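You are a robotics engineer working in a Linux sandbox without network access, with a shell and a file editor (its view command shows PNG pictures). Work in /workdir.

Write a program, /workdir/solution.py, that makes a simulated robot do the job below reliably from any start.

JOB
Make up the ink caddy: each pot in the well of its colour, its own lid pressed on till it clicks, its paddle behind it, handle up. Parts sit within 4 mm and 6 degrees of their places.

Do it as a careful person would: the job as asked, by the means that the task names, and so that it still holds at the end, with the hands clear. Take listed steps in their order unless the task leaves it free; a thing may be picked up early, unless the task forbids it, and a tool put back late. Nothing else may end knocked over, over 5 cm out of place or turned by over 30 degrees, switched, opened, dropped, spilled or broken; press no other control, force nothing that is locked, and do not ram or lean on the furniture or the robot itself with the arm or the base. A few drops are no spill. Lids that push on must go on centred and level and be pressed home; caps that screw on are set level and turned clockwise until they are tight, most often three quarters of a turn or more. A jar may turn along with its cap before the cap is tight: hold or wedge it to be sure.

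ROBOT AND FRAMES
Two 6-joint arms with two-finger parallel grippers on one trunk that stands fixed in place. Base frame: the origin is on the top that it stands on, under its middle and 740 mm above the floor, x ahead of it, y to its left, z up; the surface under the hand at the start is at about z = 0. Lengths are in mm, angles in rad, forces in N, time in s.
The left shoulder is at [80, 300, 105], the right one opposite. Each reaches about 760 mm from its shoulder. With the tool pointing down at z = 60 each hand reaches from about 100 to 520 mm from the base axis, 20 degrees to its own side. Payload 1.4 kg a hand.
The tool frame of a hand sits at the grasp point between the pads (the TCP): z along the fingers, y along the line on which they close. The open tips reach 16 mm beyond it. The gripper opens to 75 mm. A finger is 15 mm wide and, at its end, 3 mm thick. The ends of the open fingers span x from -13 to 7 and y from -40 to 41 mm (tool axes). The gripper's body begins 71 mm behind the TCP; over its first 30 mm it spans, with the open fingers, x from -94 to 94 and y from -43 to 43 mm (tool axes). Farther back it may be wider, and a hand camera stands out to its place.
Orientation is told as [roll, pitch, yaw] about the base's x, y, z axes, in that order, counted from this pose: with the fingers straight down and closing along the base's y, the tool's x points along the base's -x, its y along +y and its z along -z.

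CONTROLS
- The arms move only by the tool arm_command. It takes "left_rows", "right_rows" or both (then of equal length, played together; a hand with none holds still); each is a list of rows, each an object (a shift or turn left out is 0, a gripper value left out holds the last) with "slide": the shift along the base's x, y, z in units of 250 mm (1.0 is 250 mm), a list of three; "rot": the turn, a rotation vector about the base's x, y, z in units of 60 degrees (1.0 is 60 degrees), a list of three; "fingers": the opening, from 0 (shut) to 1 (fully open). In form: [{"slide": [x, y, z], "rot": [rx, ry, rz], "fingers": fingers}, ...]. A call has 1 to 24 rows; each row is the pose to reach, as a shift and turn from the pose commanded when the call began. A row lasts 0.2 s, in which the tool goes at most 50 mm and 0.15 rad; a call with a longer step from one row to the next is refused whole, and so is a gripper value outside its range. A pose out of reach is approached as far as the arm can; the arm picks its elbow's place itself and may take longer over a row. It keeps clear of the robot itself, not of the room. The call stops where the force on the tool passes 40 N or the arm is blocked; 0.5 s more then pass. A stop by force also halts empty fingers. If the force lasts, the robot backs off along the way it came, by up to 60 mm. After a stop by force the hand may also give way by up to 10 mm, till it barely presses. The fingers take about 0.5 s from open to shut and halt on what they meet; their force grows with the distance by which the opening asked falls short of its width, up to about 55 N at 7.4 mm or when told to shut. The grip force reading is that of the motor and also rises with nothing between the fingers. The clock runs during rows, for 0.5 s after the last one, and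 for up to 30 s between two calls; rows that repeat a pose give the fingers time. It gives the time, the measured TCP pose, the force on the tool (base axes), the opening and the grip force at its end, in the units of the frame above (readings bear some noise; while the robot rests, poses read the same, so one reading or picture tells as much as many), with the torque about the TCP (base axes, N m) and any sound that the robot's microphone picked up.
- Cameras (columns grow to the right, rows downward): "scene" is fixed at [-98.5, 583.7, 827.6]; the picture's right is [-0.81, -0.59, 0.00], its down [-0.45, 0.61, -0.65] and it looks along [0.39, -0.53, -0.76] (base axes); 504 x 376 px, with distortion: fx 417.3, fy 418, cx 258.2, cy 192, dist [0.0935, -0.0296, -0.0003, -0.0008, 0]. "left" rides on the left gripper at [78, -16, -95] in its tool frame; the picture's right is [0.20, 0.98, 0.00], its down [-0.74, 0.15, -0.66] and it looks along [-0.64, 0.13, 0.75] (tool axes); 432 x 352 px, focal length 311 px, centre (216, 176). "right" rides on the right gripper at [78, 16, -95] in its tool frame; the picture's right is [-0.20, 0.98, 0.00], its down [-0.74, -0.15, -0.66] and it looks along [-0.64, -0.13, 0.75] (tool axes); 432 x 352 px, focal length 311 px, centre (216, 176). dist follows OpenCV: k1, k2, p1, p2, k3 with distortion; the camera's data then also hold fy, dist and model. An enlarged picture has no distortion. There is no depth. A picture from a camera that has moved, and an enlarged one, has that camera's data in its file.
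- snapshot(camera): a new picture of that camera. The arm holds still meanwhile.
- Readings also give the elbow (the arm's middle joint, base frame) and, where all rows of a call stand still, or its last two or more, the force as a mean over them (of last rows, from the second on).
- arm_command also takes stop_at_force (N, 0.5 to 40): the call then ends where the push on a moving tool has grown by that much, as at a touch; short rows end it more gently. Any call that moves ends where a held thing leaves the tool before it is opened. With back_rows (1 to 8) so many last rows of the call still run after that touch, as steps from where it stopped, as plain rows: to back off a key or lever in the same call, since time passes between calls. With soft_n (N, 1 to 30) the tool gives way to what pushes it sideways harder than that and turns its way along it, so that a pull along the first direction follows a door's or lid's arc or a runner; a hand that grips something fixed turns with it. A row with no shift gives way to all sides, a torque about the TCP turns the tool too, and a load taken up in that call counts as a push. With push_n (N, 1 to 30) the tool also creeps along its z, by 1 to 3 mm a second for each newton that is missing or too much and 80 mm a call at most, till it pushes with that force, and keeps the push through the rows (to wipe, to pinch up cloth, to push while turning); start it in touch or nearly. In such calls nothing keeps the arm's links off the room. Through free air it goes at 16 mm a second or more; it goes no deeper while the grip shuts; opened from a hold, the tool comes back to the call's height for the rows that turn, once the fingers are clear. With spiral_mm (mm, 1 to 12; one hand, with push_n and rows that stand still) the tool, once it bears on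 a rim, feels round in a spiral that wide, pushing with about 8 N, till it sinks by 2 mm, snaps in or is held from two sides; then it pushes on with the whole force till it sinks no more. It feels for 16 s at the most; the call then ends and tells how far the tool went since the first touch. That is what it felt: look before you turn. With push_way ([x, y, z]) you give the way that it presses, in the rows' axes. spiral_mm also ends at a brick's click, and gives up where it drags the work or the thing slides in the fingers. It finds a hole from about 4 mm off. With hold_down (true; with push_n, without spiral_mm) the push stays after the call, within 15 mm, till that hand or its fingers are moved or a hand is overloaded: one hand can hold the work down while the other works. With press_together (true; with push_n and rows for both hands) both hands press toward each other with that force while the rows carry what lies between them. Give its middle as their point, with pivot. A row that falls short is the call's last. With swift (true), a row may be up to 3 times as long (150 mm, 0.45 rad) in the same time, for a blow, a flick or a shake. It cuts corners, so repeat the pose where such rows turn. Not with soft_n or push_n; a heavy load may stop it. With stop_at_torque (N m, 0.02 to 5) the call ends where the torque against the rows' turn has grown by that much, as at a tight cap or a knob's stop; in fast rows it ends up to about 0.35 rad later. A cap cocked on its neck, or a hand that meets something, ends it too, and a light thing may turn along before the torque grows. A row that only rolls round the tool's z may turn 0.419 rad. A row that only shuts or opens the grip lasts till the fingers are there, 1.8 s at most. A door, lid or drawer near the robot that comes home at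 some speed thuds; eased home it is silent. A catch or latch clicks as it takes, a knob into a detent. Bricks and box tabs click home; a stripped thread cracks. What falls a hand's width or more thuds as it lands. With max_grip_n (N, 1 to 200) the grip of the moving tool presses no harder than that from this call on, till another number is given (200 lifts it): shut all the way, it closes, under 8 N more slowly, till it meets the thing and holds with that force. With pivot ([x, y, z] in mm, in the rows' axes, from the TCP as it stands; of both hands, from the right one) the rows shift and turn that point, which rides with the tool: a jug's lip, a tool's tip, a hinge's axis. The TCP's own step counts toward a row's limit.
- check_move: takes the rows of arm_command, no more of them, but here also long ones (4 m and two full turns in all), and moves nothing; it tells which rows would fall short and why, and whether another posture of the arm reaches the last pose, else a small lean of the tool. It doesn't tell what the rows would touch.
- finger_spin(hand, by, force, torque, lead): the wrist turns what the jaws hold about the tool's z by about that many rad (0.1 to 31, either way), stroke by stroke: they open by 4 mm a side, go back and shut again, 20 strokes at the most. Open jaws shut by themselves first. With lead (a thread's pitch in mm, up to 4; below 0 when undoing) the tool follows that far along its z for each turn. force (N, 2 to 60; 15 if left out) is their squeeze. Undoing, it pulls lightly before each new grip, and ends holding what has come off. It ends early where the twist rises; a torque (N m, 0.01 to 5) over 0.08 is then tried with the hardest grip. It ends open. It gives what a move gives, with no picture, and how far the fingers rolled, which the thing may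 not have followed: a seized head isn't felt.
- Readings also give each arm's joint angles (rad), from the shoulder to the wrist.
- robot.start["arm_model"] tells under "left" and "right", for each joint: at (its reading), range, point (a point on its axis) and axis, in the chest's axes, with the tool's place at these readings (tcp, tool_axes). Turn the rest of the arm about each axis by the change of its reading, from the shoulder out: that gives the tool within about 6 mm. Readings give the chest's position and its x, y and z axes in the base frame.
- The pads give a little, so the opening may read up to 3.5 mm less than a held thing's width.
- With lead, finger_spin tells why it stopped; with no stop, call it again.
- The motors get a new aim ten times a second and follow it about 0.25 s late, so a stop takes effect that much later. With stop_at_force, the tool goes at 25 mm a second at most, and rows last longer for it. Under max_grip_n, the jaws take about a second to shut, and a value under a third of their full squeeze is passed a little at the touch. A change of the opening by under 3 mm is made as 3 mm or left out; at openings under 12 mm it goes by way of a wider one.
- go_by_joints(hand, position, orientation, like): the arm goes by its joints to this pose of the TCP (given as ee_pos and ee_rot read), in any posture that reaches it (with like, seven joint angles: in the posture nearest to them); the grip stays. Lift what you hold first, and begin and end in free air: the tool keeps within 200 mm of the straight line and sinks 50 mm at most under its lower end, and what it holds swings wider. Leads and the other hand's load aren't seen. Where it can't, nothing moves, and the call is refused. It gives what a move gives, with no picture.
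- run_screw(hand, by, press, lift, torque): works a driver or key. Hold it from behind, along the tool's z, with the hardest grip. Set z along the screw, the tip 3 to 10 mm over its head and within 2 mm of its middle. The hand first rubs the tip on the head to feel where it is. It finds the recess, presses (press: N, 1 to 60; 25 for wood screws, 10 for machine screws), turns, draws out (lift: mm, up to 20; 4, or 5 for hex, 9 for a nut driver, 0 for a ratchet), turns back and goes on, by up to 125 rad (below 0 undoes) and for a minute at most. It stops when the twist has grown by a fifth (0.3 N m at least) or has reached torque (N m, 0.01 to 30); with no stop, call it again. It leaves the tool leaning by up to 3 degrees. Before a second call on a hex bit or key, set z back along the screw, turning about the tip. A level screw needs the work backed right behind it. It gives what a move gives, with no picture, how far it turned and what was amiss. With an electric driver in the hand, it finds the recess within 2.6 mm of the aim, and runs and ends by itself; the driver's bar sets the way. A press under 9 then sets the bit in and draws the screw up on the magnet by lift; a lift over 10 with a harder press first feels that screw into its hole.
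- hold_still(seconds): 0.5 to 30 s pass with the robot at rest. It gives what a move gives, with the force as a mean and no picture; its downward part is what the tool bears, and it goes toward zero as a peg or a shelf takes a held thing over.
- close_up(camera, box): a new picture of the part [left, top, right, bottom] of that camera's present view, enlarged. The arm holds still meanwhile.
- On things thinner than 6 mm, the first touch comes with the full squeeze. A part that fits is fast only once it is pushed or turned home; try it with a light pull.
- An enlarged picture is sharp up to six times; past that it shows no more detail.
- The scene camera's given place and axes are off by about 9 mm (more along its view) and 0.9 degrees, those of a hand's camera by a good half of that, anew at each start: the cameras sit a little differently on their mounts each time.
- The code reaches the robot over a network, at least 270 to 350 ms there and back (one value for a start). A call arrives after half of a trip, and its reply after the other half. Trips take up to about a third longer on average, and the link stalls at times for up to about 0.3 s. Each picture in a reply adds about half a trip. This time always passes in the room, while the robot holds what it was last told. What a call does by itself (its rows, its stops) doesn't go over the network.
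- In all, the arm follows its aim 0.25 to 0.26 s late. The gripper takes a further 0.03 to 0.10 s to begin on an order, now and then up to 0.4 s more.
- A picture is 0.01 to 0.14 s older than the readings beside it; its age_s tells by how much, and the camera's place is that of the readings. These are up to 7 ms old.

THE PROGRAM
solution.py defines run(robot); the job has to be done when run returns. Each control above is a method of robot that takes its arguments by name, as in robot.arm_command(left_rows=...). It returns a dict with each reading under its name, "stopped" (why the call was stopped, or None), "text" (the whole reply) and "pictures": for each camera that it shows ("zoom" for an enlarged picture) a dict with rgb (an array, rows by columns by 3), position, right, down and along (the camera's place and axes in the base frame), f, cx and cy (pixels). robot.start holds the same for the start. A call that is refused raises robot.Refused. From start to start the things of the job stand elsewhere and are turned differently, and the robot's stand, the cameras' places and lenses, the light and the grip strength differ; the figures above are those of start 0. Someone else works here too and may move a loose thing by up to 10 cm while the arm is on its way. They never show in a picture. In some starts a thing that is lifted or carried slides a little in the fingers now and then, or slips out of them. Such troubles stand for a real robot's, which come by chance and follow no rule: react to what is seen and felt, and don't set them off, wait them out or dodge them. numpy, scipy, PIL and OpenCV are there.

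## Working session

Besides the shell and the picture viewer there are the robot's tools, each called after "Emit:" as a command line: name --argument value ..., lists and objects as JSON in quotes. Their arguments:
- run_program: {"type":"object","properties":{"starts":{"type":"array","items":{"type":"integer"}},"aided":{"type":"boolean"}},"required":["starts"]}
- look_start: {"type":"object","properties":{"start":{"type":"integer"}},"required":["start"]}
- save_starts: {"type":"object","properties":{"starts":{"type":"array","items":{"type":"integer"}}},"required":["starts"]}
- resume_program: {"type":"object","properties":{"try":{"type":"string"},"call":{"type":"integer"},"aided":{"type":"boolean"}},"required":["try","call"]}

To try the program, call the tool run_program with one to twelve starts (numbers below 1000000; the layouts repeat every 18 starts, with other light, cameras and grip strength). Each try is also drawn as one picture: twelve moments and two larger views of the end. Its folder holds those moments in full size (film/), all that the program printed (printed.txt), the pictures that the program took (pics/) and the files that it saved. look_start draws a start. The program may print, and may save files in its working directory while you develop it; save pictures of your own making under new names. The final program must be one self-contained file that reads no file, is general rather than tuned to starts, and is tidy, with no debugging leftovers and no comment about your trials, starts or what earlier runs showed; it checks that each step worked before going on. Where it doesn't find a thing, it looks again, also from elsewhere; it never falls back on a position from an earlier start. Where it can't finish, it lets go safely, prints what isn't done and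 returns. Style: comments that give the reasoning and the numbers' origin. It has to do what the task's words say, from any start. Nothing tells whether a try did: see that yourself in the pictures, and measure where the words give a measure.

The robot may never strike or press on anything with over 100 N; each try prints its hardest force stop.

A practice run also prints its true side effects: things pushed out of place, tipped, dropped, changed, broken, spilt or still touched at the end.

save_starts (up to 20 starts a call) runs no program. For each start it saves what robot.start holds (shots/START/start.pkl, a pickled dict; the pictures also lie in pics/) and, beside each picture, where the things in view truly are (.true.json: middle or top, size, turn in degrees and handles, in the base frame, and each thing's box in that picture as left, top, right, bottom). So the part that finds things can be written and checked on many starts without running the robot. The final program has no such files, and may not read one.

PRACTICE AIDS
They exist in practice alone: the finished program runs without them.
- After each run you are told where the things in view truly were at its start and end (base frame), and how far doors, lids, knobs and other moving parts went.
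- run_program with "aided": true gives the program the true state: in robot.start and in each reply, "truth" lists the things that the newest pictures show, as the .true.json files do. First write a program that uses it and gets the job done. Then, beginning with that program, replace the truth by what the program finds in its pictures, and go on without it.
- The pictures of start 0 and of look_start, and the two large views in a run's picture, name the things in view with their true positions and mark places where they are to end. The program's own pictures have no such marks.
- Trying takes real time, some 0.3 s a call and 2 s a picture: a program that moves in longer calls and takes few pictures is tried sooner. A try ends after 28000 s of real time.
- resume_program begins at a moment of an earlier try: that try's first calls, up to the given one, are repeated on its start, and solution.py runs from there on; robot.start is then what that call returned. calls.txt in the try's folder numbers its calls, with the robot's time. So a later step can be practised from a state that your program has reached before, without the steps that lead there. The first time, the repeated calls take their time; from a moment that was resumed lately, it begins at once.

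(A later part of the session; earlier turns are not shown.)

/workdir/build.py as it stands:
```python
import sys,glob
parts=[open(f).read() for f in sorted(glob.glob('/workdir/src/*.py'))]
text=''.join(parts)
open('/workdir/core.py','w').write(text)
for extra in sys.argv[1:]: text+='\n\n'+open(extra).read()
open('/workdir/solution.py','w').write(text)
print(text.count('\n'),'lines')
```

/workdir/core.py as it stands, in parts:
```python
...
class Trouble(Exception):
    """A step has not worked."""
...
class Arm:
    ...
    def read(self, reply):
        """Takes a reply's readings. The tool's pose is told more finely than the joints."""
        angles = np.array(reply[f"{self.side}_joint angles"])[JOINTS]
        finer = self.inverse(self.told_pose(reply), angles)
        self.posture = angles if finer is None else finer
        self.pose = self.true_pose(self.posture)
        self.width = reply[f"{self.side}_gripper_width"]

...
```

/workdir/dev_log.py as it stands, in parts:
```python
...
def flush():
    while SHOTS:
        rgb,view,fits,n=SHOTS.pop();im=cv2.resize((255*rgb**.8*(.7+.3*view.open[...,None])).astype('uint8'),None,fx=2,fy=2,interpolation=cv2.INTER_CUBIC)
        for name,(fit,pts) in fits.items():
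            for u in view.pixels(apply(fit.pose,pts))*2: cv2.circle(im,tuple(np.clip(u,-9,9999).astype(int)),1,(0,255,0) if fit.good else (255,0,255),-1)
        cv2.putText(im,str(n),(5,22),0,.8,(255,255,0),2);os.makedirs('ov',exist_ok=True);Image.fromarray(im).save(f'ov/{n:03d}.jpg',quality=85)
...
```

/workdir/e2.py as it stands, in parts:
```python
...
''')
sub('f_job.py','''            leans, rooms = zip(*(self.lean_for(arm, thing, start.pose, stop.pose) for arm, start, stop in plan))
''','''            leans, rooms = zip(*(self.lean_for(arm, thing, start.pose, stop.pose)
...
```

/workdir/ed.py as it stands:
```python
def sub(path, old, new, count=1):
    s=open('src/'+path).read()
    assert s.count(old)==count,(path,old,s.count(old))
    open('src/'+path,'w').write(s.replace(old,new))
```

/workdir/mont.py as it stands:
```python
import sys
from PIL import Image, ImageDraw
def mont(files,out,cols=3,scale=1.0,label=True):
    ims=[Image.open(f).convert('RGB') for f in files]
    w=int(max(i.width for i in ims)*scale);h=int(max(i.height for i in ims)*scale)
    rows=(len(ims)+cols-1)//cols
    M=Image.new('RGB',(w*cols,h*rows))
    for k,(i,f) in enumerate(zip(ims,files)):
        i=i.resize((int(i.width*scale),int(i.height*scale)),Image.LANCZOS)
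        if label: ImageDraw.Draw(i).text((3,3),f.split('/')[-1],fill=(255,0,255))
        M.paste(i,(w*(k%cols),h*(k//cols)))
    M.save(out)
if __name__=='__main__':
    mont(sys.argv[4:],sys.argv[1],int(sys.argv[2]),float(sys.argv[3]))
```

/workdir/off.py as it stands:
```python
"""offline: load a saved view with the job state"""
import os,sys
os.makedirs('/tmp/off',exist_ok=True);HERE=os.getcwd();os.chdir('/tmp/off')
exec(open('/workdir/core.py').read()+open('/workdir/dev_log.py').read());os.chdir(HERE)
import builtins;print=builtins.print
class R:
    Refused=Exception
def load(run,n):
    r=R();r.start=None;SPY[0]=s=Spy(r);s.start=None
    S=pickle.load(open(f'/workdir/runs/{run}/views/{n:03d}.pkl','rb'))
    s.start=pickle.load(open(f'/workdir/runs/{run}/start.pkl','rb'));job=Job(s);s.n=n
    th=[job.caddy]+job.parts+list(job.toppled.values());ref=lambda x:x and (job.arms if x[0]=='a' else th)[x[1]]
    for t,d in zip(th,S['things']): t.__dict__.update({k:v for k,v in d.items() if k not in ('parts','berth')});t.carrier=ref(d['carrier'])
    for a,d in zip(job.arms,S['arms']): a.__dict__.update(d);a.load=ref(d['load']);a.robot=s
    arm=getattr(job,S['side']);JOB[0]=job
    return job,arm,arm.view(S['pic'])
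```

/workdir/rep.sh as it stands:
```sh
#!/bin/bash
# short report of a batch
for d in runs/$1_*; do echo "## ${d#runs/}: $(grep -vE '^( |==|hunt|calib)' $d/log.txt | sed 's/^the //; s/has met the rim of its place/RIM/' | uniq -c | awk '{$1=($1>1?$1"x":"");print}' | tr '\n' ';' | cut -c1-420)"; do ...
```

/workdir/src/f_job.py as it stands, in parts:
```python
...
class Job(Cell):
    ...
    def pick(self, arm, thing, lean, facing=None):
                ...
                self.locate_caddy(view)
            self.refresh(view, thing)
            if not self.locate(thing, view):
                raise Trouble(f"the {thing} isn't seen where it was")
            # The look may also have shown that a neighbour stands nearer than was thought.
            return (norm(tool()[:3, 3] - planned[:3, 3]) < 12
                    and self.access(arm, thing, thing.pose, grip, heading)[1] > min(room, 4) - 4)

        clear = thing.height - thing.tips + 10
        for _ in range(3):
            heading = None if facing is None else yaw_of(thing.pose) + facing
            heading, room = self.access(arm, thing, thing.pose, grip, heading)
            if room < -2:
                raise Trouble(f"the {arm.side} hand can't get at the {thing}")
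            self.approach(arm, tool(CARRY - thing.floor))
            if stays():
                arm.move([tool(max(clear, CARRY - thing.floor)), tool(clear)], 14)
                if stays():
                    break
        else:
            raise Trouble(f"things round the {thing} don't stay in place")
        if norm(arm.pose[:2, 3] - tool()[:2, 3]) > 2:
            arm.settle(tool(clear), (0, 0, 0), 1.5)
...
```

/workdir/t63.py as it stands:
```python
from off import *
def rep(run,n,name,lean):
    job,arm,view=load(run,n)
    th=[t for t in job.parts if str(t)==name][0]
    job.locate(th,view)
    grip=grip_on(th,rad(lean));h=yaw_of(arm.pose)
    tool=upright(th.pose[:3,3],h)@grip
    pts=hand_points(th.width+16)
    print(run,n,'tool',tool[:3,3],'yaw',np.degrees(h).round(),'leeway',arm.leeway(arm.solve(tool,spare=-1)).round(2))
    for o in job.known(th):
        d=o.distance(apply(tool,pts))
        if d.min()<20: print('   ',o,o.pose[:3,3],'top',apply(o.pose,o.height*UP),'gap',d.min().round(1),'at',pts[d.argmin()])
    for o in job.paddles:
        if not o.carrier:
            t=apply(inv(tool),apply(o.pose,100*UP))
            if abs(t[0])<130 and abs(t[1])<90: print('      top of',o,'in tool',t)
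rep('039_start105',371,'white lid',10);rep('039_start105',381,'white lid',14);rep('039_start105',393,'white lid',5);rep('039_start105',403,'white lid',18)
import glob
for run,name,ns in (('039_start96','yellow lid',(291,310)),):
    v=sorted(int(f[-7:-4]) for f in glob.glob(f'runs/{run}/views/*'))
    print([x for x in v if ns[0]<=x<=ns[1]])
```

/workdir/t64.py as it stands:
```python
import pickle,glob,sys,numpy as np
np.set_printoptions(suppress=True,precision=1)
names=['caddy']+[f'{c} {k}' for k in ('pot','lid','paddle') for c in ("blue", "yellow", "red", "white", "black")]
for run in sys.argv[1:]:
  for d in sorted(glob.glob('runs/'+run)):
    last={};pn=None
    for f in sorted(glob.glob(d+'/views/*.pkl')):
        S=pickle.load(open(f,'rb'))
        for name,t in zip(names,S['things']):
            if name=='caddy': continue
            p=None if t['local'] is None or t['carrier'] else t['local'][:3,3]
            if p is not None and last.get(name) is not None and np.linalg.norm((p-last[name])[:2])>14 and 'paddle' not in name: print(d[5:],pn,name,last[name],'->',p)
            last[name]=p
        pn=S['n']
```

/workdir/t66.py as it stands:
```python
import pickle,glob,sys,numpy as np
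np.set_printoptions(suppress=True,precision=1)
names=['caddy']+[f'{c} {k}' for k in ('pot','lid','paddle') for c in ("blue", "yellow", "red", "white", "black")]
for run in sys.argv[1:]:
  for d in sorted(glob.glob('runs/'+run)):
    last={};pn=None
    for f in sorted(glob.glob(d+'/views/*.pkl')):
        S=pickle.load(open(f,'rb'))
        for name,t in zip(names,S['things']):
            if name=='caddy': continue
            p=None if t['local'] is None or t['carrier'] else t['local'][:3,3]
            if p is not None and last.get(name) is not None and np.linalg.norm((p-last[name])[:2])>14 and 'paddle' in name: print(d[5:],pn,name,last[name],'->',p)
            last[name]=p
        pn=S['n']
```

Emit:
run_program --starts '[108,109,110,111,112,113,114,115,116,117,123,122]'

```text
start 108: the program ran to its end; ended at 1440 s after 664 calls; force stops 0; side effects: none; picture: runs/040_start108/film.png
truly, at the start (base frame, mm): ink caddy middle [354.0, -8.0, 25.0], turned -99.0 degrees; blue ink pot middle [398.0, 354.0, 35.0], turned -106.0 degrees; blue ink paddle middle [412.0, -366.0, 59.0], turned -90.0 degrees; yellow ink pot middle [295.0, 430.0, 35.0], turned -106.0 degrees; yellow ink paddle middle [416.0, -228.0, 59.0], turned -90.0 degrees; red ink pot middle [404.0, 430.0, 35.0], turned -106.0 degrees; red ink paddle middle [412.0, -320.0, 59.0], turned -90.0 degrees; white ink pot middle [363.0, 286.0, 35.0], turned -106.0 degrees; white ink paddle middle [414.0, -412.0, 59.0], turned -90.0 degrees; black ink pot middle [270.0, 344.0, 35.0], turned -106.0 degrees; black ink paddle middle [413.0, -274.0, 59.0], turned -90.0 degrees; blue pot lid middle [330.0, -397.0, 16.0], turned -90.0 degrees; yellow pot lid middle [332.0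, -241.0, 16.0], turned -90.0 degrees; red pot lid middle [239.0, -286.0, 16.0], turned -64.0 degrees; white pot lid middle [331.0, -319.0, 16.0], turned -90.0 degrees; black pot lid middle [251.0, -359.0, 16.0], turned -90.0 degrees
truly, at the end (base frame, mm): ink caddy middle [354.0, -8.0, 25.0], turned -99.0 degrees; blue ink pot middle [359.0, 122.0, 40.0], turned 154.0 degrees; blue ink paddle middle [420.0, 111.0, 64.0], turned -99.0 degrees; yellow ink pot middle [350.0, 59.0, 40.0], turned 134.0 degrees; yellow ink paddle middle [414.0, 48.0, 64.0], turned -99.0 degrees; red ink pot middle [339.0, -4.0, 40.0], turned 144.0 degrees; red ink paddle middle [400.0, -15.0, 64.0], turned -99.0 degrees; white ink pot middle [329.0, -70.0, 40.0], turned 172.0 degrees; white ink paddle middle [393.0, -80.0, 64.0], turned -99.0 degrees; black ink pot middle [318.0, -132.0, 40.0], turned 148.0 degrees; black ink paddle middle [380.0, -141.0, 64.0], turned -99.0 degrees; blue pot lid middle [359.0, 122.0, 62.0], turned 46.0 degrees; yellow pot lid middle [350.0, 59.0, 62.0], turned -101.0 degrees; red pot lid middle [339.0, -4.0, 62.0], turned 40.0 degrees; white pot lid middle [329.0, -70.0, 62.0], turned 46.0 degrees; black pot lid middle [318.0, -132.0, 62.0], turned 13.0 degrees

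start 109: the program ran to its end; ended at 1213 s after 574 calls; force stops 0; side effects: none; picture: runs/040_start109/film.png
truly, at the start (base frame, mm): ink caddy middle [308.0, -19.0, 25.0], turned -90.0 degrees; blue ink pot middle [383.0, 342.0, 35.0], turned -73.0 degrees; blue ink paddle middle [412.0, -366.0, 59.0], turned -90.0 degrees; yellow ink pot middle [234.0, 358.0, 35.0], turned 33.0 degrees; yellow ink paddle middle [412.0, -228.0, 59.0], turned -90.0 degrees; red ink pot middle [336.0, 408.0, 35.0], turned -46.0 degrees; red ink paddle middle [411.0, -320.0, 59.0], turned -90.0 degrees; white ink pot middle [391.0, 266.0, 35.0], turned -73.0 degrees; white ink paddle middle [412.0, -412.0, 59.0], turned -90.0 degrees; black ink pot middle [281.0, 264.0, 35.0], turned -73.0 degrees; black ink paddle middle [411.0, -273.0, 59.0], turned -90.0 degrees; blue pot lid middle [330.0, -398.0, 16.0], turned -90.0 degrees; yellow pot lid middle [330.0, -242.0, 16.0], turned -90.0 degrees; red pot lid middle [250.0, -280.0, 16.0], turned -90.0 degrees; white pot lid middle [330.0, -320.0, 16.0], turned -90.0 degrees; black pot lid middle [241.0, -379.0, 16.0], turned -23.0 degrees
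truly, at the end (base frame, mm): ink caddy middle [308.0, -19.0, 25.0], turned -90.0 degrees; blue ink pot middle [292.0, 109.0, 40.0], turned -160.0 degrees; blue ink paddle middle [358.0, 108.0, 64.0], turned -90.0 degrees; yellow ink pot middle [294.0, 47.0, 40.0], turned -30.0 degrees; yellow ink paddle middle [355.0, 45.0, 64.0], turned -90.0 degrees; red ink pot middle [293.0, -20.0, 40.0], turned -149.0 degrees; red ink paddle middle [355.0, -18.0, 64.0], turned -90.0 degrees; white ink pot middle [292.0, -82.0, 40.0], turned -144.0 degrees; white ink paddle middle [355.0, -83.0, 64.0], turned -90.0 degrees; black ink pot middle [293.0, -147.0, 40.0], turned -170.0 degrees; black ink paddle middle [354.0, -146.0, 64.0], turned -90.0 degrees; blue pot lid middle [292.0, 109.0, 62.0], turned 45.0 degrees; yellow pot lid middle [294.0, 47.0, 62.0], turned -114.0 degrees; red pot lid middle [293.0, -20.0, 62.0], turned 8.0 degrees; white pot lid middle [292.0, -82.0, 62.0], turned 60.0 degrees; black pot lid middle [293.0, -147.0, 62.0], turned 99.0 degrees

start 110: the program ran to its end; ended at 1329 s after 628 calls; force stops 0; side effects: none; picture: runs/040_start110/film.png
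truly, at the start (base frame, mm): ink caddy middle [309.0, -51.0, 25.0], turned -99.0 degrees; blue ink pot middle [366.0, 298.0, 35.0], turned -89.0 degrees; blue ink paddle middle [361.0, -416.0, 59.0], turned -90.0 degrees; yellow ink pot middle [245.0, 342.0, 35.0], turned -89.0 degrees; yellow ink paddle middle [361.0, -278.0, 59.0], turned -90.0 degrees; red ink pot middle [358.0, 385.0, 35.0], turned 88.0 degrees; red ink paddle middle [361.0, -370.0, 59.0], turned -90.0 degrees; white ink pot middle [352.0, 223.0, 35.0], turned -89.0 degrees; white ink paddle middle [361.0, -462.0, 59.0], turned -90.0 degrees; black ink pot middle [247.0, 252.0, 35.0], turned -89.0 degrees; black ink paddle middle [361.0, -324.0, 59.0], turned -90.0 degrees; blue pot lid middle [280.0, -448.0, 16.0], turned -90.0 degrees; yellow pot lid middle [280.0, -292.0, 16.0], turned -90.0 degrees; red pot lid middle [200.0, -330.0, 16.0], turned -90.0 degrees; white pot lid middle [280.0, -370.0, 16.0], turned -90.0 degrees; black pot lid middle [200.0, -410.0, 16.0], turned -90.0 degrees
truly, at the end (base frame, mm): ink caddy middle [309.0, -51.0, 25.0], turned -99.0 degrees; blue ink pot middle [315.0, 78.0, 40.0], turned -169.0 degrees; blue ink paddle middle [376.0, 68.0, 64.0], turned -99.0 degrees; yellow ink pot middle [304.0, 14.0, 40.0], turned -153.0 degrees; yellow ink paddle middle [365.0, 5.0, 64.0], turned -99.0 degrees; red ink pot middle [295.0, -49.0, 40.0], turned -17.0 degrees; red ink paddle middle [359.0, -58.0, 64.0], turned -99.0 degrees; white ink pot middle [283.0, -111.0, 40.0], turned -158.0 degrees; white ink paddle middle [345.0, -121.0, 64.0], turned -98.0 degrees; black ink paddle middle [335.0, -184.0, 64.0], turned -99.0 degrees; blue pot lid middle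 [315.0, 78.0, 62.0], turned 38.0 degrees; yellow pot lid middle [304.0, 14.0, 62.0], turned -111.0 degrees; red pot lid middle [295.0, -49.0, 62.0], turned 47.0 degrees; white pot lid middle [283.0, -111.0, 62.0], turned 56.0 degrees; black pot lid middle [272.0, -174.0, 62.0], turned 54.0 degrees; lid board middle [275.0, -370.0, 19.0], turned -90.0 degrees

start 111: the program ran to its end; ended at 1438 s after 689 calls; force stops 0; side effects: none; picture: runs/040_start111/film.png
truly, at the start (base frame, mm): ink caddy middle [369.0, 6.0, 25.0], turned -92.0 degrees; blue ink pot middle [405.0, 357.0, 35.0], turned -90.0 degrees; blue ink paddle middle [392.0, -366.0, 59.0], turned -95.0 degrees; yellow ink pot middle [285.0, 403.0, 35.0], turned -90.0 degrees; yellow ink paddle middle [405.0, -229.0, 59.0], turned -95.0 degrees; red ink pot middle [391.0, 432.0, 35.0], turned -90.0 degrees; red ink paddle middle [396.0, -321.0, 59.0], turned -95.0 degrees; white ink pot middle [389.0, 282.0, 35.0], turned -90.0 degrees; white ink paddle middle [391.0, -412.0, 59.0], turned -95.0 degrees; black ink pot middle [285.0, 313.0, 35.0], turned -90.0 degrees; black ink paddle middle [402.0, -273.0, 59.0], turned -94.0 degrees; blue pot lid middle [308.0, -391.0, 16.0], turned -95.0 degrees; yellow pot lid middle [323.0, -235.0, 16.0], turned -95.0 degrees; red pot lid middle [239.0, -266.0, 16.0], turned -95.0 degrees; white pot lid middle [315.0, -313.0, 16.0], turned -95.0 degrees; black pot lid middle [232.0, -345.0, 16.0], turned -95.0 degrees
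truly, at the end (base frame, mm): ink caddy middle [369.0, 6.0, 25.0], turned -92.0 degrees; blue ink pot middle [359.0, 136.0, 40.0], turned 171.0 degrees; blue ink paddle middle [422.0, 131.0, 64.0], turned -92.0 degrees; yellow ink pot middle [358.0, 72.0, 40.0], turned 167.0 degrees; yellow ink paddle middle [419.0, 69.0, 64.0], turned -92.0 degrees; red ink pot middle [354.0, 7.0, 40.0], turned 163.0 degrees; red ink paddle middle [416.0, 4.0, 64.0], turned -92.0 degrees; white ink pot middle [351.0, -58.0, 40.0], turned -169.0 degrees; white ink paddle middle [418.0, -60.0, 64.0], turned -92.0 degrees; black ink pot middle [350.0, -121.0, 40.0], turned 172.0 degrees; black ink paddle middle [415.0, -124.0, 64.0], turned -92.0 degrees; blue pot lid middle [359.0, 136.0, 62.0], turned 44.0 degrees; yellow pot lid middle [358.0, 72.0, 62.0], turned -107.0 degrees; red pot lid middle [354.0, 7.0, 62.0], turned -9.0 degrees; white pot lid middle [351.0, -58.0, 62.0], turned -113.0 degrees; black pot lid middle [350.0, -121.0, 62.0], turned 22.0 degrees

start 112: the program ran to its end; ended at 1433 s after 687 calls; force stops 0; side effects: none; picture: runs/040_start112/film.png
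truly, at the start (base frame, mm): ink caddy middle [372.0, -2.0, 25.0], turned 85.0 degrees; blue ink pot middle [379.0, 324.0, 35.0], turned -114.0 degrees; blue ink paddle middle [396.0, -379.0, 59.0], turned -94.0 degrees; yellow ink pot middle [287.0, 413.0, 35.0], turned -114.0 degrees; yellow ink paddle middle [405.0, -241.0, 59.0], turned -94.0 degrees; red ink pot middle [395.0, 398.0, 35.0], turned -114.0 degrees; red ink paddle middle [398.0, -333.0, 59.0], turned -94.0 degrees; white ink pot middle [334.0, 261.0, 35.0], turned -114.0 degrees; white ink paddle middle [393.0, -424.0, 59.0], turned -94.0 degrees; black ink pot middle [251.0, 331.0, 35.0], turned -114.0 degrees; black ink paddle middle [402.0, -287.0, 59.0], turned -94.0 degrees; blue pot lid middle [313.0, -405.0, 16.0], turned -94.0 degrees; yellow pot lid middle [323.0, -250.0, 16.0], turned -94.0 degrees; red pot lid middle [238.0, -294.0, 16.0], turned -97.0 degrees; white pot lid middle [318.0, -327.0, 16.0], turned -94.0 degrees; black pot lid middle [232.0, -374.0, 16.0], turned 134.0 degrees
truly, at the end (base frame, mm): ink caddy middle [372.0, -2.0, 25.0], turned 85.0 degrees; blue ink pot middle [376.0, -131.0, 40.0], turned 149.0 degrees; blue ink paddle middle [309.0, -123.0, 64.0], turned -95.0 degrees; yellow ink pot middle [381.0, -68.0, 40.0], turned 129.0 degrees; yellow ink paddle middle [315.0, -61.0, 64.0], turned -95.0 degrees; red ink pot middle [388.0, -2.0, 40.0], turned 157.0 degrees; red ink paddle middle [321.0, 4.0, 64.0], turned -95.0 degrees; white ink pot middle [393.0, 61.0, 40.0], turned 168.0 degrees; white ink paddle middle [328.0, 68.0, 64.0], turned -96.0 degrees; black ink pot middle [399.0, 125.0, 40.0], turned 180.0 degrees; black ink paddle middle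 [333.0, 131.0, 64.0], turned -95.0 degrees; blue pot lid middle [376.0, -131.0, 62.0], turned 40.0 degrees; yellow pot lid middle [381.0, -68.0, 62.0], turned -107.0 degrees; red pot lid middle [388.0, -2.0, 62.0], turned 15.0 degrees; white pot lid middle [393.0, 61.0, 62.0], turned 66.0 degrees; black pot lid middle [399.0, 125.0, 62.0], turned -89.0 degrees

start 113: the program ran to its end; ended at 1141 s after 527 calls; force stops 0; side effects: none; picture: runs/040_start113/film.png
truly, at the start (base frame, mm): ink caddy middle [349.0, 4.0, 25.0], turned -87.0 degrees; blue ink pot middle [395.0, 319.0, 35.0], turned -93.0 degrees; blue ink paddle middle [402.0, -378.0, 59.0], turned -92.0 degrees; yellow ink pot middle [278.0, 371.0, 35.0], turned -93.0 degrees; yellow ink paddle middle [408.0, -240.0, 59.0], turned -92.0 degrees; red ink pot middle [384.0, 395.0, 35.0], turned -93.0 degrees; red ink paddle middle [404.0, -332.0, 59.0], turned -92.0 degrees; white ink pot middle [360.0, 225.0, 35.0], turned 160.0 degrees; white ink paddle middle [401.0, -424.0, 59.0], turned -92.0 degrees; black ink pot middle [289.0, 278.0, 35.0], turned 172.0 degrees; black ink paddle middle [406.0, -286.0, 59.0], turned -92.0 degrees; blue pot lid middle [320.0, -406.0, 16.0], turned -92.0 degrees; yellow pot lid middle [326.0, -250.0, 16.0], turned -92.0 degrees; red pot lid middle [245.0, -285.0, 16.0], turned -92.0 degrees; white pot lid middle [323.0, -328.0, 16.0], turned -92.0 degrees; black pot lid middle [241.0, -365.0, 16.0], turned -92.0 degrees
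truly, at the end (base frame, mm): ink caddy middle [258.0, -15.0, 25.0], turned -85.0 degrees; blue ink pot middle [234.0, 113.0, 40.0], turned -174.0 degrees; blue ink paddle middle [295.0, 117.0, 64.0], turned -85.0 degrees; yellow ink pot middle [237.0, 47.0, 40.0], turned 170.0 degrees; yellow ink paddle middle [300.0, 53.0, 64.0], turned -85.0 degrees; red ink pot middle [244.0, -17.0, 40.0], turned 180.0 degrees; red ink paddle middle [309.0, -10.0, 64.0], turned -85.0 degrees; white ink paddle middle [312.0, -75.0, 64.0], turned -85.0 degrees; black ink paddle middle [316.0, -138.0, 64.0], turned -87.0 degrees; blue pot lid middle [234.0, 113.0, 62.0], turned 51.0 degrees; yellow pot lid middle [237.0, 47.0, 62.0], turned -108.0 degrees; red pot lid middle [244.0, -17.0, 62.0], turned -67.0 degrees; lid board middle [318.0, -328.0, 19.0], turned -92.0 degrees; pot board middle [320.0, 323.0, 5.0], turned -93.0 degrees; folded teal t-shirt middle [155.0, -729.0, 52.0], turned -90.0 degrees; folded teal t-shirt middle [162.0, -723.0, 31.0], turned -89.0 degrees

start 114: the program ran to its end; ended at 1218 s after 570 calls; force stops 0; side effects: none; picture: runs/040_start114/film.png
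truly, at the start (base frame, mm): ink caddy middle [325.0, -46.0, 25.0], turned -77.0 degrees; blue ink pot middle [396.0, 281.0, 35.0], turned -96.0 degrees; blue ink paddle middle [398.0, -416.0, 59.0], turned -90.0 degrees; yellow ink pot middle [281.0, 339.0, 35.0], turned -96.0 degrees; yellow ink paddle middle [397.0, -278.0, 59.0], turned -90.0 degrees; red ink pot middle [389.0, 357.0, 35.0], turned -96.0 degrees; red ink paddle middle [398.0, -370.0, 59.0], turned -90.0 degrees; white ink pot middle [373.0, 208.0, 35.0], turned -96.0 degrees; white ink paddle middle [398.0, -462.0, 59.0], turned -90.0 degrees; black ink pot middle [271.0, 249.0, 35.0], turned -96.0 degrees; black ink paddle middle [396.0, -324.0, 59.0], turned -90.0 degrees; yellow pot lid middle [326.0, -288.0, 16.0], turned -25.0 degrees; red pot lid middle [236.0, -331.0, 16.0], turned -90.0 degrees; white pot lid middle [316.0, -371.0, 16.0], turned -90.0 degrees; pot board middle [321.0, 289.0, 5.0], turned -96.0 degrees; lid board middle [311.0, -371.0, 19.0], turned -90.0 degrees
truly, at the end (base frame, mm): ink caddy middle [325.0, -46.0, 25.0], turned -77.0 degrees; blue ink pot middle [280.0, 75.0, 40.0], turned -160.0 degrees; blue ink paddle middle [344.0, 90.0, 64.0], turned -76.0 degrees; yellow ink pot middle [294.0, 12.0, 40.0], turned -169.0 degrees; yellow ink paddle middle [356.0, 26.0, 64.0], turned -76.0 degrees; red ink pot middle [310.0, -51.0, 40.0], turned -173.0 degrees; red ink paddle middle [372.0, -35.0, 64.0], turned -76.0 degrees; white ink pot middle [324.0, -112.0, 40.0], turned -163.0 degrees; white ink paddle middle [385.0, -97.0, 64.0], turned -76.0 degrees; black ink pot middle [340.0, -175.0, 40.0], turned 173.0 degrees; black ink paddle middle [400.0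, -160.0, 64.0], turned -77.0 degrees; blue pot lid middle [280.0, 75.0, 62.0], turned 44.0 degrees; yellow pot lid middle [294.0, 12.0, 62.0], turned -43.0 degrees; red pot lid middle [310.0, -51.0, 62.0], turned 48.0 degrees; white pot lid middle [324.0, -112.0, 62.0], turned 74.0 degrees; black pot lid middle [340.0, -175.0, 62.0], turned 51.0 degrees

start 115: the program ran to its end; ended at 1340 s after 620 calls; force stops 0; side effects: none; picture: runs/040_start115/film.png
truly, at the start (base frame, mm): ink caddy middle [366.0, -37.0, 25.0], turned -95.0 degrees; blue ink pot middle [403.0, 308.0, 35.0], turned -104.0 degrees; blue ink paddle middle [385.0, -435.0, 59.0], turned -91.0 degrees; yellow ink pot middle [298.0, 381.0, 35.0], turned -104.0 degrees; yellow ink paddle middle [387.0, -297.0, 59.0], turned -91.0 degrees; red ink pot middle [407.0, 384.0, 35.0], turned -104.0 degrees; red ink paddle middle [385.0, -389.0, 59.0], turned -91.0 degrees; white ink pot middle [370.0, 239.0, 35.0], turned -104.0 degrees; white ink paddle middle [384.0, -481.0, 59.0], turned -91.0 degrees; black ink pot middle [268.0, 309.0, 35.0], turned -85.0 degrees; black ink paddle middle [386.0, -343.0, 59.0], turned -91.0 degrees; blue pot lid middle [303.0, -466.0, 16.0], turned -91.0 degrees; yellow pot lid middle [305.0, -310.0, 16.0], turned -91.0 degrees; red pot lid middle [225.0, -347.0, 16.0], turned -91.0 degrees; white pot lid middle [304.0, -388.0, 16.0], turned -91.0 degrees; black pot lid middle [223.0, -427.0, 16.0], turned -91.0 degrees
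truly, at the end (base frame, mm): ink caddy middle [366.0, -37.0, 25.0], turned -95.0 degrees; blue ink pot middle [361.0, 93.0, 40.0], turned 172.0 degrees; blue ink paddle middle [428.0, 86.0, 64.0], turned -95.0 degrees; yellow ink pot middle [357.0, 29.0, 40.0], turned 156.0 degrees; red ink pot middle [349.0, -36.0, 40.0], turned 164.0 degrees; red ink paddle middle [413.0, -40.0, 64.0], turned -95.0 degrees; white ink pot middle [344.0, -100.0, 40.0], turned 167.0 degrees; white ink paddle middle [409.0, -105.0, 64.0], turned -95.0 degrees; black ink pot middle [339.0, -164.0, 40.0], turned 171.0 degrees; black ink paddle middle [401.0, -169.0, 64.0], turned -95.0 degrees; blue pot lid middle [361.0, 93.0, 62.0], turned 59.0 degrees; yellow pot lid middle [357.0, 29.0, 62.0], turned -99.0 degrees; red pot lid middle [349.0, -36.0, 62.0], turned 38.0 degrees; white pot lid middle [344.0, -100.0, 62.0], turned 46.0 degrees; black pot lid middle [339.0, -164.0, 62.0], turned 33.0 degrees; lid board middle [299.0, -388.0, 19.0], turned -91.0 degrees

start 116: the program ran to its end; ended at 1292 s after 617 calls; force stops 0; side effects: none; picture: runs/040_start116/film.png
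truly, at the start (base frame, mm): ink caddy middle [328.0, 3.0, 25.0], turned -85.0 degrees; blue ink pot middle [384.0, 331.0, 35.0], turned -171.0 degrees; blue ink paddle middle [382.0, -402.0, 59.0], turned -91.0 degrees; yellow ink pot middle [282.0, 359.0, 35.0], turned -88.0 degrees; yellow ink paddle middle [384.0, -264.0, 59.0], turned -91.0 degrees; red ink pot middle [386.0, 393.0, 35.0], turned -88.0 degrees; red ink paddle middle [383.0, -356.0, 59.0], turned -91.0 degrees; white ink pot middle [391.0, 243.0, 35.0], turned -88.0 degrees; white ink paddle middle [381.0, -448.0, 59.0], turned -91.0 degrees; black ink pot middle [285.0, 269.0, 35.0], turned -88.0 degrees; black ink paddle middle [384.0, -310.0, 59.0], turned -91.0 degrees; blue pot lid middle [300.0, -433.0, 16.0], turned -91.0 degrees; yellow pot lid middle [304.0, -277.0, 16.0], turned -91.0 degrees; red pot lid middle [209.0, -316.0, 16.0], turned -118.0 degrees; white pot lid middle [302.0, -355.0, 16.0], turned -91.0 degrees; black pot lid middle [221.0, -393.0, 16.0], turned -91.0 degrees
truly, at the end (base frame, mm): ink caddy middle [328.0, 3.0, 25.0], turned -85.0 degrees; blue ink pot middle [302.0, 129.0, 40.0], turned 111.0 degrees; blue ink paddle middle [364.0, 135.0, 64.0], turned -85.0 degrees; yellow ink pot middle [307.0, 65.0, 40.0], turned -173.0 degrees; yellow ink paddle middle [373.0, 70.0, 64.0], turned -85.0 degrees; red ink pot middle [313.0, 0.0, 40.0], turned 158.0 degrees; red ink paddle middle [375.0, 8.0, 64.0], turned -85.0 degrees; white ink pot middle [319.0, -61.0, 40.0], turned -151.0 degrees; white ink paddle middle [382.0, -56.0, 64.0], turned -84.0 degrees; black ink pot middle [325.0, -127.0, 40.0], turned -174.0 degrees; black ink paddle middle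 [387.0, -119.0, 64.0], turned -84.0 degrees; blue pot lid middle [302.0, 129.0, 62.0], turned 72.0 degrees; yellow pot lid middle [307.0, 65.0, 62.0], turned -90.0 degrees; red pot lid middle [313.0, 0.0, 62.0], turned 9.0 degrees; white pot lid middle [319.0, -61.0, 62.0], turned 64.0 degrees; black pot lid middle [325.0, -127.0, 62.0], turned 43.0 degrees

start 117: the program ran to its end; ended at 1370 s after 643 calls; force stops 0; side effects: none; picture: runs/040_start117/film.png
truly, at the start (base frame, mm): ink caddy middle [348.0, -46.0, 25.0], turned -92.0 degrees; blue ink pot middle [358.0, 295.0, 35.0], turned -91.0 degrees; blue ink paddle middle [350.0, -434.0, 59.0], turned -90.0 degrees; yellow ink pot middle [239.0, 336.0, 35.0], turned -160.0 degrees; yellow ink paddle middle [349.0, -296.0, 59.0], turned -90.0 degrees; red ink pot middle [358.0, 357.0, 35.0], turned -94.0 degrees; red ink paddle middle [350.0, -388.0, 59.0], turned -90.0 degrees; white ink paddle middle [350.0, -480.0, 59.0], turned -90.0 degrees; black ink pot middle [246.0, 244.0, 35.0], turned -94.0 degrees; black ink paddle middle [350.0, -342.0, 59.0], turned -90.0 degrees; blue pot lid middle [269.0, -467.0, 16.0], turned -90.0 degrees; yellow pot lid middle [268.0, -311.0, 16.0], turned -90.0 degrees; red pot lid middle [188.0, -349.0, 16.0], turned -90.0 degrees; white pot lid middle [282.0, -395.0, 16.0], turned 66.0 degrees; black pot lid middle [189.0, -429.0, 16.0], turned -90.0 degrees; pot board middle [293.0, 286.0, 5.0], turned -94.0 degrees
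truly, at the end (base frame, mm): ink caddy middle [348.0, -46.0, 25.0], turned -92.0 degrees; blue ink pot middle [337.0, 83.0, 40.0], turned -168.0 degrees; blue ink paddle middle [402.0, 81.0, 64.0], turned -92.0 degrees; yellow ink pot middle [336.0, 19.0, 40.0], turned 152.0 degrees; yellow ink paddle middle [397.0, 16.0, 64.0], turned -92.0 degrees; red ink pot middle [333.0, -45.0, 40.0], turned 144.0 degrees; red ink paddle middle [399.0, -46.0, 64.0], turned -92.0 degrees; white ink pot middle [330.0, -110.0, 40.0], turned 148.0 degrees; white ink paddle middle [394.0, -112.0, 64.0], turned -91.0 degrees; black ink pot middle [330.0, -174.0, 40.0], turned -142.0 degrees; black ink paddle middle [393.0, -175.0, 64.0], turned -91.0 degrees; blue pot lid middle [337.0, 83.0, 62.0], turned 34.0 degrees; yellow pot lid middle [336.0, 19.0, 62.0], turned -106.0 degrees; red pot lid middle [333.0, -45.0, 62.0], turned 86.0 degrees; white pot lid middle [330.0, -110.0, 62.0], turned -134.0 degrees; black pot lid middle [330.0, -174.0, 62.0], turned 62.0 degrees

start 123: the program ran to its end; ended at 1343 s after 639 calls; force stops 0; side effects: none; picture: runs/040_start123/film.png
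truly, at the start (base frame, mm): ink caddy middle [339.0, -48.0, 25.0], turned -95.0 degrees; blue ink pot middle [404.0, 309.0, 35.0], turned -84.0 degrees; blue ink paddle middle [411.0, -416.0, 59.0], turned -90.0 degrees; yellow ink pot middle [280.0, 341.0, 35.0], turned -84.0 degrees; yellow ink paddle middle [411.0, -278.0, 59.0], turned -90.0 degrees; red ink pot middle [381.0, 382.0, 35.0], turned -84.0 degrees; red ink paddle middle [411.0, -370.0, 59.0], turned -90.0 degrees; white ink pot middle [397.0, 233.0, 35.0], turned -84.0 degrees; white ink paddle middle [411.0, -462.0, 59.0], turned -90.0 degrees; black ink pot middle [289.0, 251.0, 35.0], turned -84.0 degrees; black ink paddle middle [411.0, -324.0, 59.0], turned -90.0 degrees; blue pot lid middle [343.0, -456.0, 16.0], turned 80.0 degrees; yellow pot lid middle [330.0, -292.0, 16.0], turned -90.0 degrees; red pot lid middle [250.0, -330.0, 16.0], turned -90.0 degrees; white pot lid middle [330.0, -370.0, 16.0], turned -90.0 degrees; black pot lid middle [251.0, -424.0, 16.0], turned 3.0 degrees
truly, at the end (base frame, mm): ink caddy middle [339.0, -48.0, 25.0], turned -95.0 degrees; blue ink pot middle [334.0, 80.0, 40.0], turned -169.0 degrees; blue ink paddle middle [397.0, 75.0, 64.0], turned -95.0 degrees; yellow ink pot middle [330.0, 17.0, 40.0], turned -179.0 degrees; yellow ink paddle middle [393.0, 12.0, 64.0], turned -95.0 degrees; red ink pot middle [324.0, -45.0, 40.0], turned -178.0 degrees; red ink paddle middle [389.0, -52.0, 64.0], turned -95.0 degrees; white ink paddle middle [380.0, -116.0, 64.0], turned -95.0 degrees; black ink paddle middle [379.0, -179.0, 64.0], turned -95.0 degrees; blue pot lid middle [334.0, 80.0, 62.0], turned 124.0 degrees; yellow pot lid middle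 [330.0, 17.0, 62.0], turned -57.0 degrees; red pot lid middle [324.0, -45.0, 62.0], turned 13.0 degrees; white pot lid middle [318.0, -110.0, 62.0], turned 40.0 degrees; lid board middle [325.0, -370.0, 19.0], turned -90.0 degrees; pot board middle [329.0, 301.0, 5.0], turned -84.0 degrees; folded teal t-shirt middle [162.0, -773.0, 31.0], turned -89.0 degrees

start 122: the program ran to its end; ended at 1662 s after 783 calls; force stops 0; side effects: none; picture: runs/040_start122/film.png
truly, at the start (base frame, mm): ink caddy middle [352.0, 102.0, 25.0], turned -95.0 degrees; blue ink pot middle [374.0, 481.0, 35.0], turned -75.0 degrees; blue ink paddle middle [407.0, -270.0, 59.0], turned -90.0 degrees; yellow ink pot middle [247.0, 493.0, 35.0], turned -75.0 degrees; yellow ink paddle middle [410.0, -134.0, 59.0], turned -90.0 degrees; red ink pot middle [354.0, 542.0, 35.0], turned 13.0 degrees; red ink paddle middle [407.0, -226.0, 59.0], turned -90.0 degrees; white ink pot middle [401.0, 404.0, 35.0], turned -68.0 degrees; white ink paddle middle [408.0, -318.0, 59.0], turned -90.0 degrees; black ink pot middle [271.0, 406.0, 35.0], turned -75.0 degrees; black ink paddle middle [410.0, -179.0, 59.0], turned -90.0 degrees; blue pot lid middle [327.0, -304.0, 16.0], turned -90.0 degrees; yellow pot lid middle [326.0, -148.0, 16.0], turned -90.0 degrees; red pot lid middle [246.0, -187.0, 16.0], turned -90.0 degrees; white pot lid middle [326.0, -226.0, 16.0], turned -90.0 degrees; black pot lid middle [246.0, -267.0, 16.0], turned -90.0 degrees
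truly, at the end (base frame, mm): ink caddy middle [352.0, 102.0, 25.0], turned -95.0 degrees; blue ink pot middle [347.0, 232.0, 40.0], turned -68.0 degrees; blue ink paddle middle [410.0, 226.0, 64.0], turned -95.0 degrees; yellow ink pot middle [342.0, 168.0, 40.0], turned 156.0 degrees; yellow ink paddle middle [408.0, 162.0, 64.0], turned -95.0 degrees; red ink pot middle [337.0, 103.0, 40.0], turned -130.0 degrees; red ink paddle middle [399.0, 97.0, 64.0], turned -95.0 degrees; white ink pot middle [332.0, 41.0, 40.0], turned -168.0 degrees; white ink paddle middle [395.0, 35.0, 64.0], turned -95.0 degrees; black ink pot middle [326.0, -24.0, 40.0], turned -151.0 degrees; black ink paddle middle [389.0, -29.0, 64.0], turned -94.0 degrees; blue pot lid middle [347.0, 232.0, 62.0], turned 75.0 degrees; yellow pot lid middle [342.0, 168.0, 62.0], turned -97.0 degrees; red pot lid middle [337.0, 103.0, 62.0], turned -58.0 degrees; white pot lid middle [332.0, 41.0, 62.0], turned -123.0 degrees; black pot lid middle [326.0, -24.0, 62.0], turned -3.0 degrees
```

```bash
cd /workdir && ./rep.sh 040; python3 t64.py '040_*' | cut -c1-110; sed "s/and 'paddle' not in name/and 'paddle' in name/" t64.py > t66.py; python3 t66.py '040_*' | cut -c1-110; grep -h calib runs/040_start113/log.txt | cut -c1-250; grep -E '  caddy' runs/040_start113/log.txt | awk 'NR<=8' | cut -c1-120
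```

```text
## 040_start108:  caddy is made up; END 664;
## 040_start109:  black pot has slipped out of the left hand; caddy is made up; END 574;
## 040_start110:  blue pot has slipped out of the left hand; caddy is made up; END 628;
## 040_start111:  caddy is made up; END 689;
## 040_start112:  caddy is made up; END 687;
## 040_start113:  caddy is made up; END 527;
## 040_start114:  caddy is made up; END 570;
## 040_start115:  white pot isn't seen where it was; caddy is made up; END 620;
## 040_start116:  caddy is made up; END 617;
## 040_start117:  black pot isn't seen where it was; caddy is made up; END 643;
## 040_start122:  caddy is made up; END 783;
## 040_start123:  right hand was held up on its way to [ 363. -312. 27.]; caddy is made up; END 639;
040_start111 204 blue pot [397.6 356.8   7.8] -> [370.3 412.4   8.5]
040_start112 57 blue pot [380.5 320.4   8.3] -> [325.8 357.7   8.4]
040_start115 118 white pot [368.7 243.1   7.4] -> [285.2 293.6   8.7]
040_start117 105 black pot [210.6  -0.6   1.5] -> [211.6 -74.5   2.6]
040_start123 291 yellow lid [ 332.8 -290.5    2.5] -> [ 365.5 -312.     7.1]
calib left [0.7 0.7 0.3 0.4 0.6 0.6 1.3] [ 0.  -0.2 -0.3  1.   2.6  0.1] [ 78.5 -15.5 -93.4] z -0.8 cast [ 97.7 100.  102. ] [259.4  -7.9   0. ] tilt [0. 0.] yaw -84.8 # 37
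calib right [0.7 0.9 0.2 0.5 0.6 0.7 0.7] [ 0.  -0.4 -0.3  3.5  2.2  2.1] [ 87.7  14.7 -99.2] z -1.2 cast [ 96.1 100.   95.5] [245.3 -19.    0. ] tilt [0. 0.] yaw -85.7 # 56
  caddy True [118 0.89 r1.00 v0.22] [250.9 -14.5   0.5] tilt [-0.1 -0. ] yaw -85.3
  caddy True [104 0.88 r1.00 v0.20] [252.3 -14.2   0.6] tilt [-0.1 -0.1] yaw -85.0
  caddy True [108 0.89 r1.00 v0.20] [252.3 -14.2   0.4] tilt [-0.1 -0.1] yaw -85.1
  caddy True [334 0.80 r1.00 v0.57] [251.9 -13.1  -0.9] tilt [-0.  -0.1] yaw -85.0
  caddy True [133 0.84 r1.00 v0.22] [251.6 -14.6   0.6] tilt [ 0.1 -0. ] yaw -85.4
  caddy True [137 0.86 r1.00 v0.22] [252.5 -14.    0.4] tilt [-0. -0.] yaw -85.1
  caddy True [138 0.86 r1.00 v0.22] [252.7 -14.    0.8] tilt [-0. -0.] yaw -85.1
  caddy True [357 0.76 r1.00 v0.58] [253.7 -13.7   0.8] tilt [-0.  -0.2] yaw -85.2
```

```bash
cd /workdir && python3 build.py >/dev/null; grep -n -B1 -A12 'yellow lid #2[89]' runs/040_start123/log.txt | cut -c1-170 | head -30; ls runs/040_start123/views | awk -F. '$1>=285 && $1<=315' | tr '\n' ' '
```

```text
138-hunt # 287 missing [] ['blue lid [344.5  81.6  57. ] 55']
139:== yellow lid #287 right 10 direct [338.6  18.4  56.8]
140-  settle #297 [-0.2 -0.1  0.9]
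141-  held #300 [5.1 1.3 2.8] F [ 2.5 -0.3  7.6] lean 11.0 yaw 17.0
142-the right hand was held up on its way to [ 363. -312.   27.]
143-hunt # 303 missing [] ['yellow lid [ 363.7 -313.4    8.2] 9']
144-== yellow lid #303 right 22 direct [338.6  18.4  56.8]
145-  locate #305 yellow paddle False [24 0.38 r0.47 v1.00] 
146-  settle #309 [0.7 0.7 1.1]
147-  grip #311 0.0 -> 48.7 51.8 at [ 360.5 -313.4   24.8]
148-  load #315 [31 0.82 r0.62 v0.70] in hand [ 3.8 -0.1 19.3] [309.3 -15.2  82.2] tilt [-0.4 -0.2] yaw 48.5
149-  caddy True [203 0.80 r1.00 v0.23] [346.  -47.   -0.6] tilt [-0.1  0. ] yaw -95.0
150-  miss [-28.5 -33.2  27.7] [9 0.90 r0.12 v0.08]
151-  settle #319 [ 0.5  0.4 -0. ]
287.pkl 289.pkl 291.pkl 293.pkl 295.pkl 303.pkl 305.pkl 307.pkl 315.pkl 
```

```bash
cd /workdir && python3 mont.py pics/m.png 2 0.7 runs/040_start123/ov/{291,293,295,307}.jpg; python3 - <<'E'
s=open('/workdir/t63.py').read()
s=s[:s.index("rep('039")]+"rep('040_start123',295,'yellow lid',10);rep('040_start123',307,'yellow lid',22)\n"
exec(s)
E
```

```text
040_start123 295 tool [ 363.5 -312.3   27.4] yaw 17.0 leeway 0.4
    white lid [ 331.3 -371.5    7.9] top [ 331.3 -371.5   21.9] gap 16.5 at [  8.2 -39.    3. ]
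    yellow paddle [ 407.  -279.8    8. ] top [ 412.  -279.8  107.9] gap 0.5 at [-65.   14.3 -71. ]
    red paddle [ 415.4 -368.5    8.7] top [ 414.8 -369.4  108.6] gap 10.3 at [-42. -51. -71.]
    black paddle [ 407.5 -325.8    7.3] top [ 403.9 -325.6  107.3] gap -0.2 at [-48.5 -33.  -32. ]
      top of yellow paddle in tool [-69.2  16.6 -69.5]
      top of red paddle in tool [-45.6 -69.8 -74.5]
      top of black paddle in tool [-48.  -24.7 -72.7]
040_start123 307 tool [ 360.8 -313.5   25. ] yaw 17.0 leeway 0.35
    white lid [ 330.1 -370.2    6.5] top [ 330.1 -370.2   20.5] gap 12.5 at [  8.9 -40.8  -5. ]
    yellow paddle [ 413.3 -278.1    8.7] top [ 405.4 -277.7  108.4] gap 3.5 at [-75.  33. -60.]
    red paddle [ 412.5 -369.2    7.8] top [ 413.8 -368.1  107.8] gap 8.3 at [-53. -51. -50.]
    black paddle [ 418.8 -324.1    9.4] top [ 420.3 -322.5  109.4] gap -0.7 at [-72.5 -33.  -32. ]
      top of yellow paddle in tool [-80.4  21.3 -57.4]
      top of red paddle in tool [-63.4 -67.7 -63.7]
      top of black paddle in tool [-82.  -25.9 -57.9]
```

View /workdir/pics/m.png

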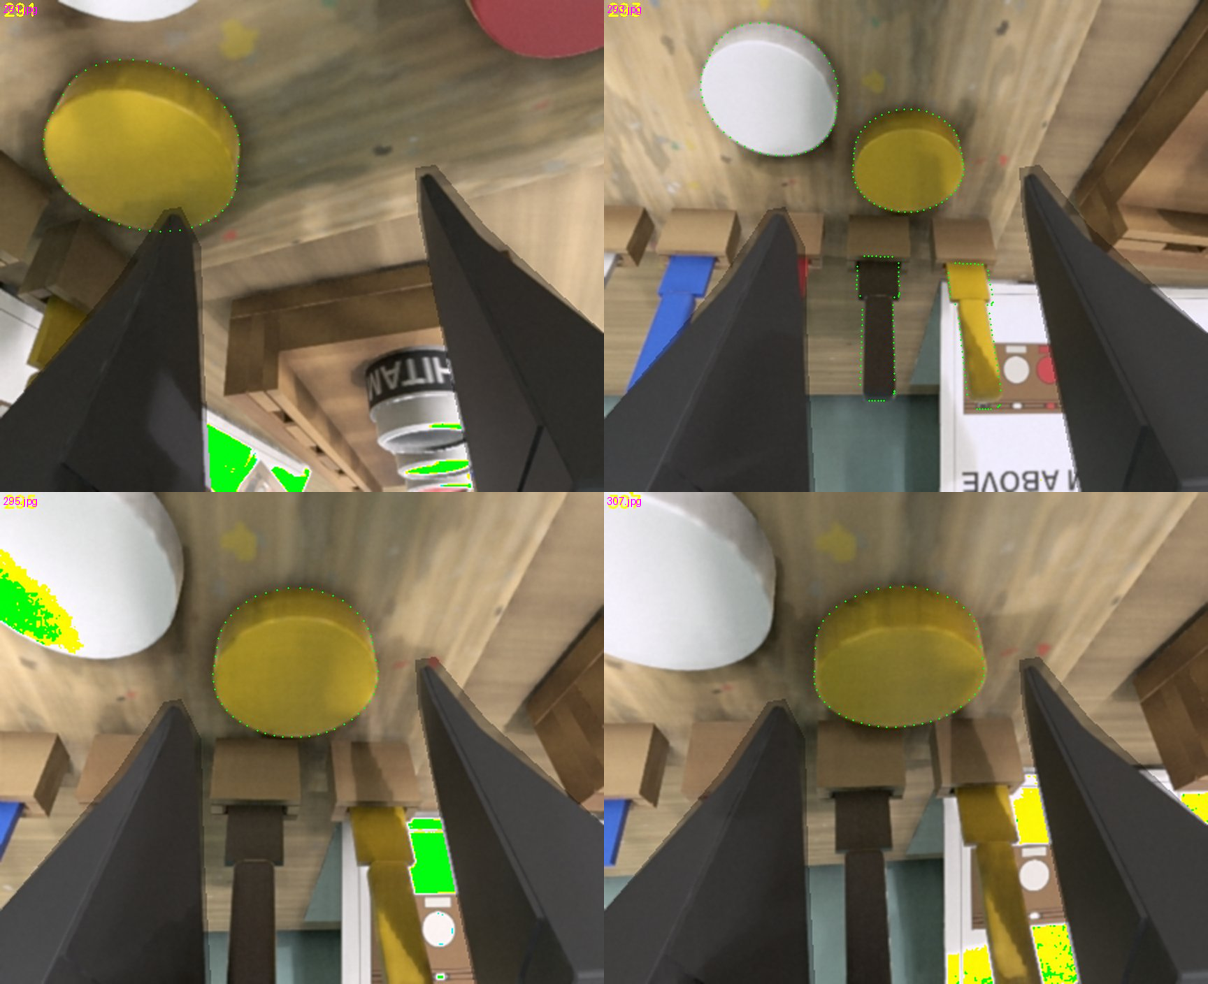

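```bash
cd /workdir && cat > e3.py <<'E'
from ed import sub
sub('f_job.py','''        clear = thing.height - thing.tips + 10
        for _ in range(3):
''','''        clear, least = thing.height - thing.tips + 10, -2
        for _ in range(3):
''')
sub('f_job.py','''            if room < -2:
                raise Trouble(f"the {arm.side} hand can't get at the {thing}")
''','''            if room < least:
                raise Trouble(f"the {arm.side} hand can't get at the {thing} like this")
            least = min(room, 2)   # if things move and leave less, another lean may do better
''')
E
python3 e3.py && sed -i 's/(255\*rgb\*\*.8/(255*np.clip(rgb,0,1)**.8/' dev_log.py && python3 build.py dev_log.py dev6.py && cp -r src src_041
```

```text
1904 lines
```

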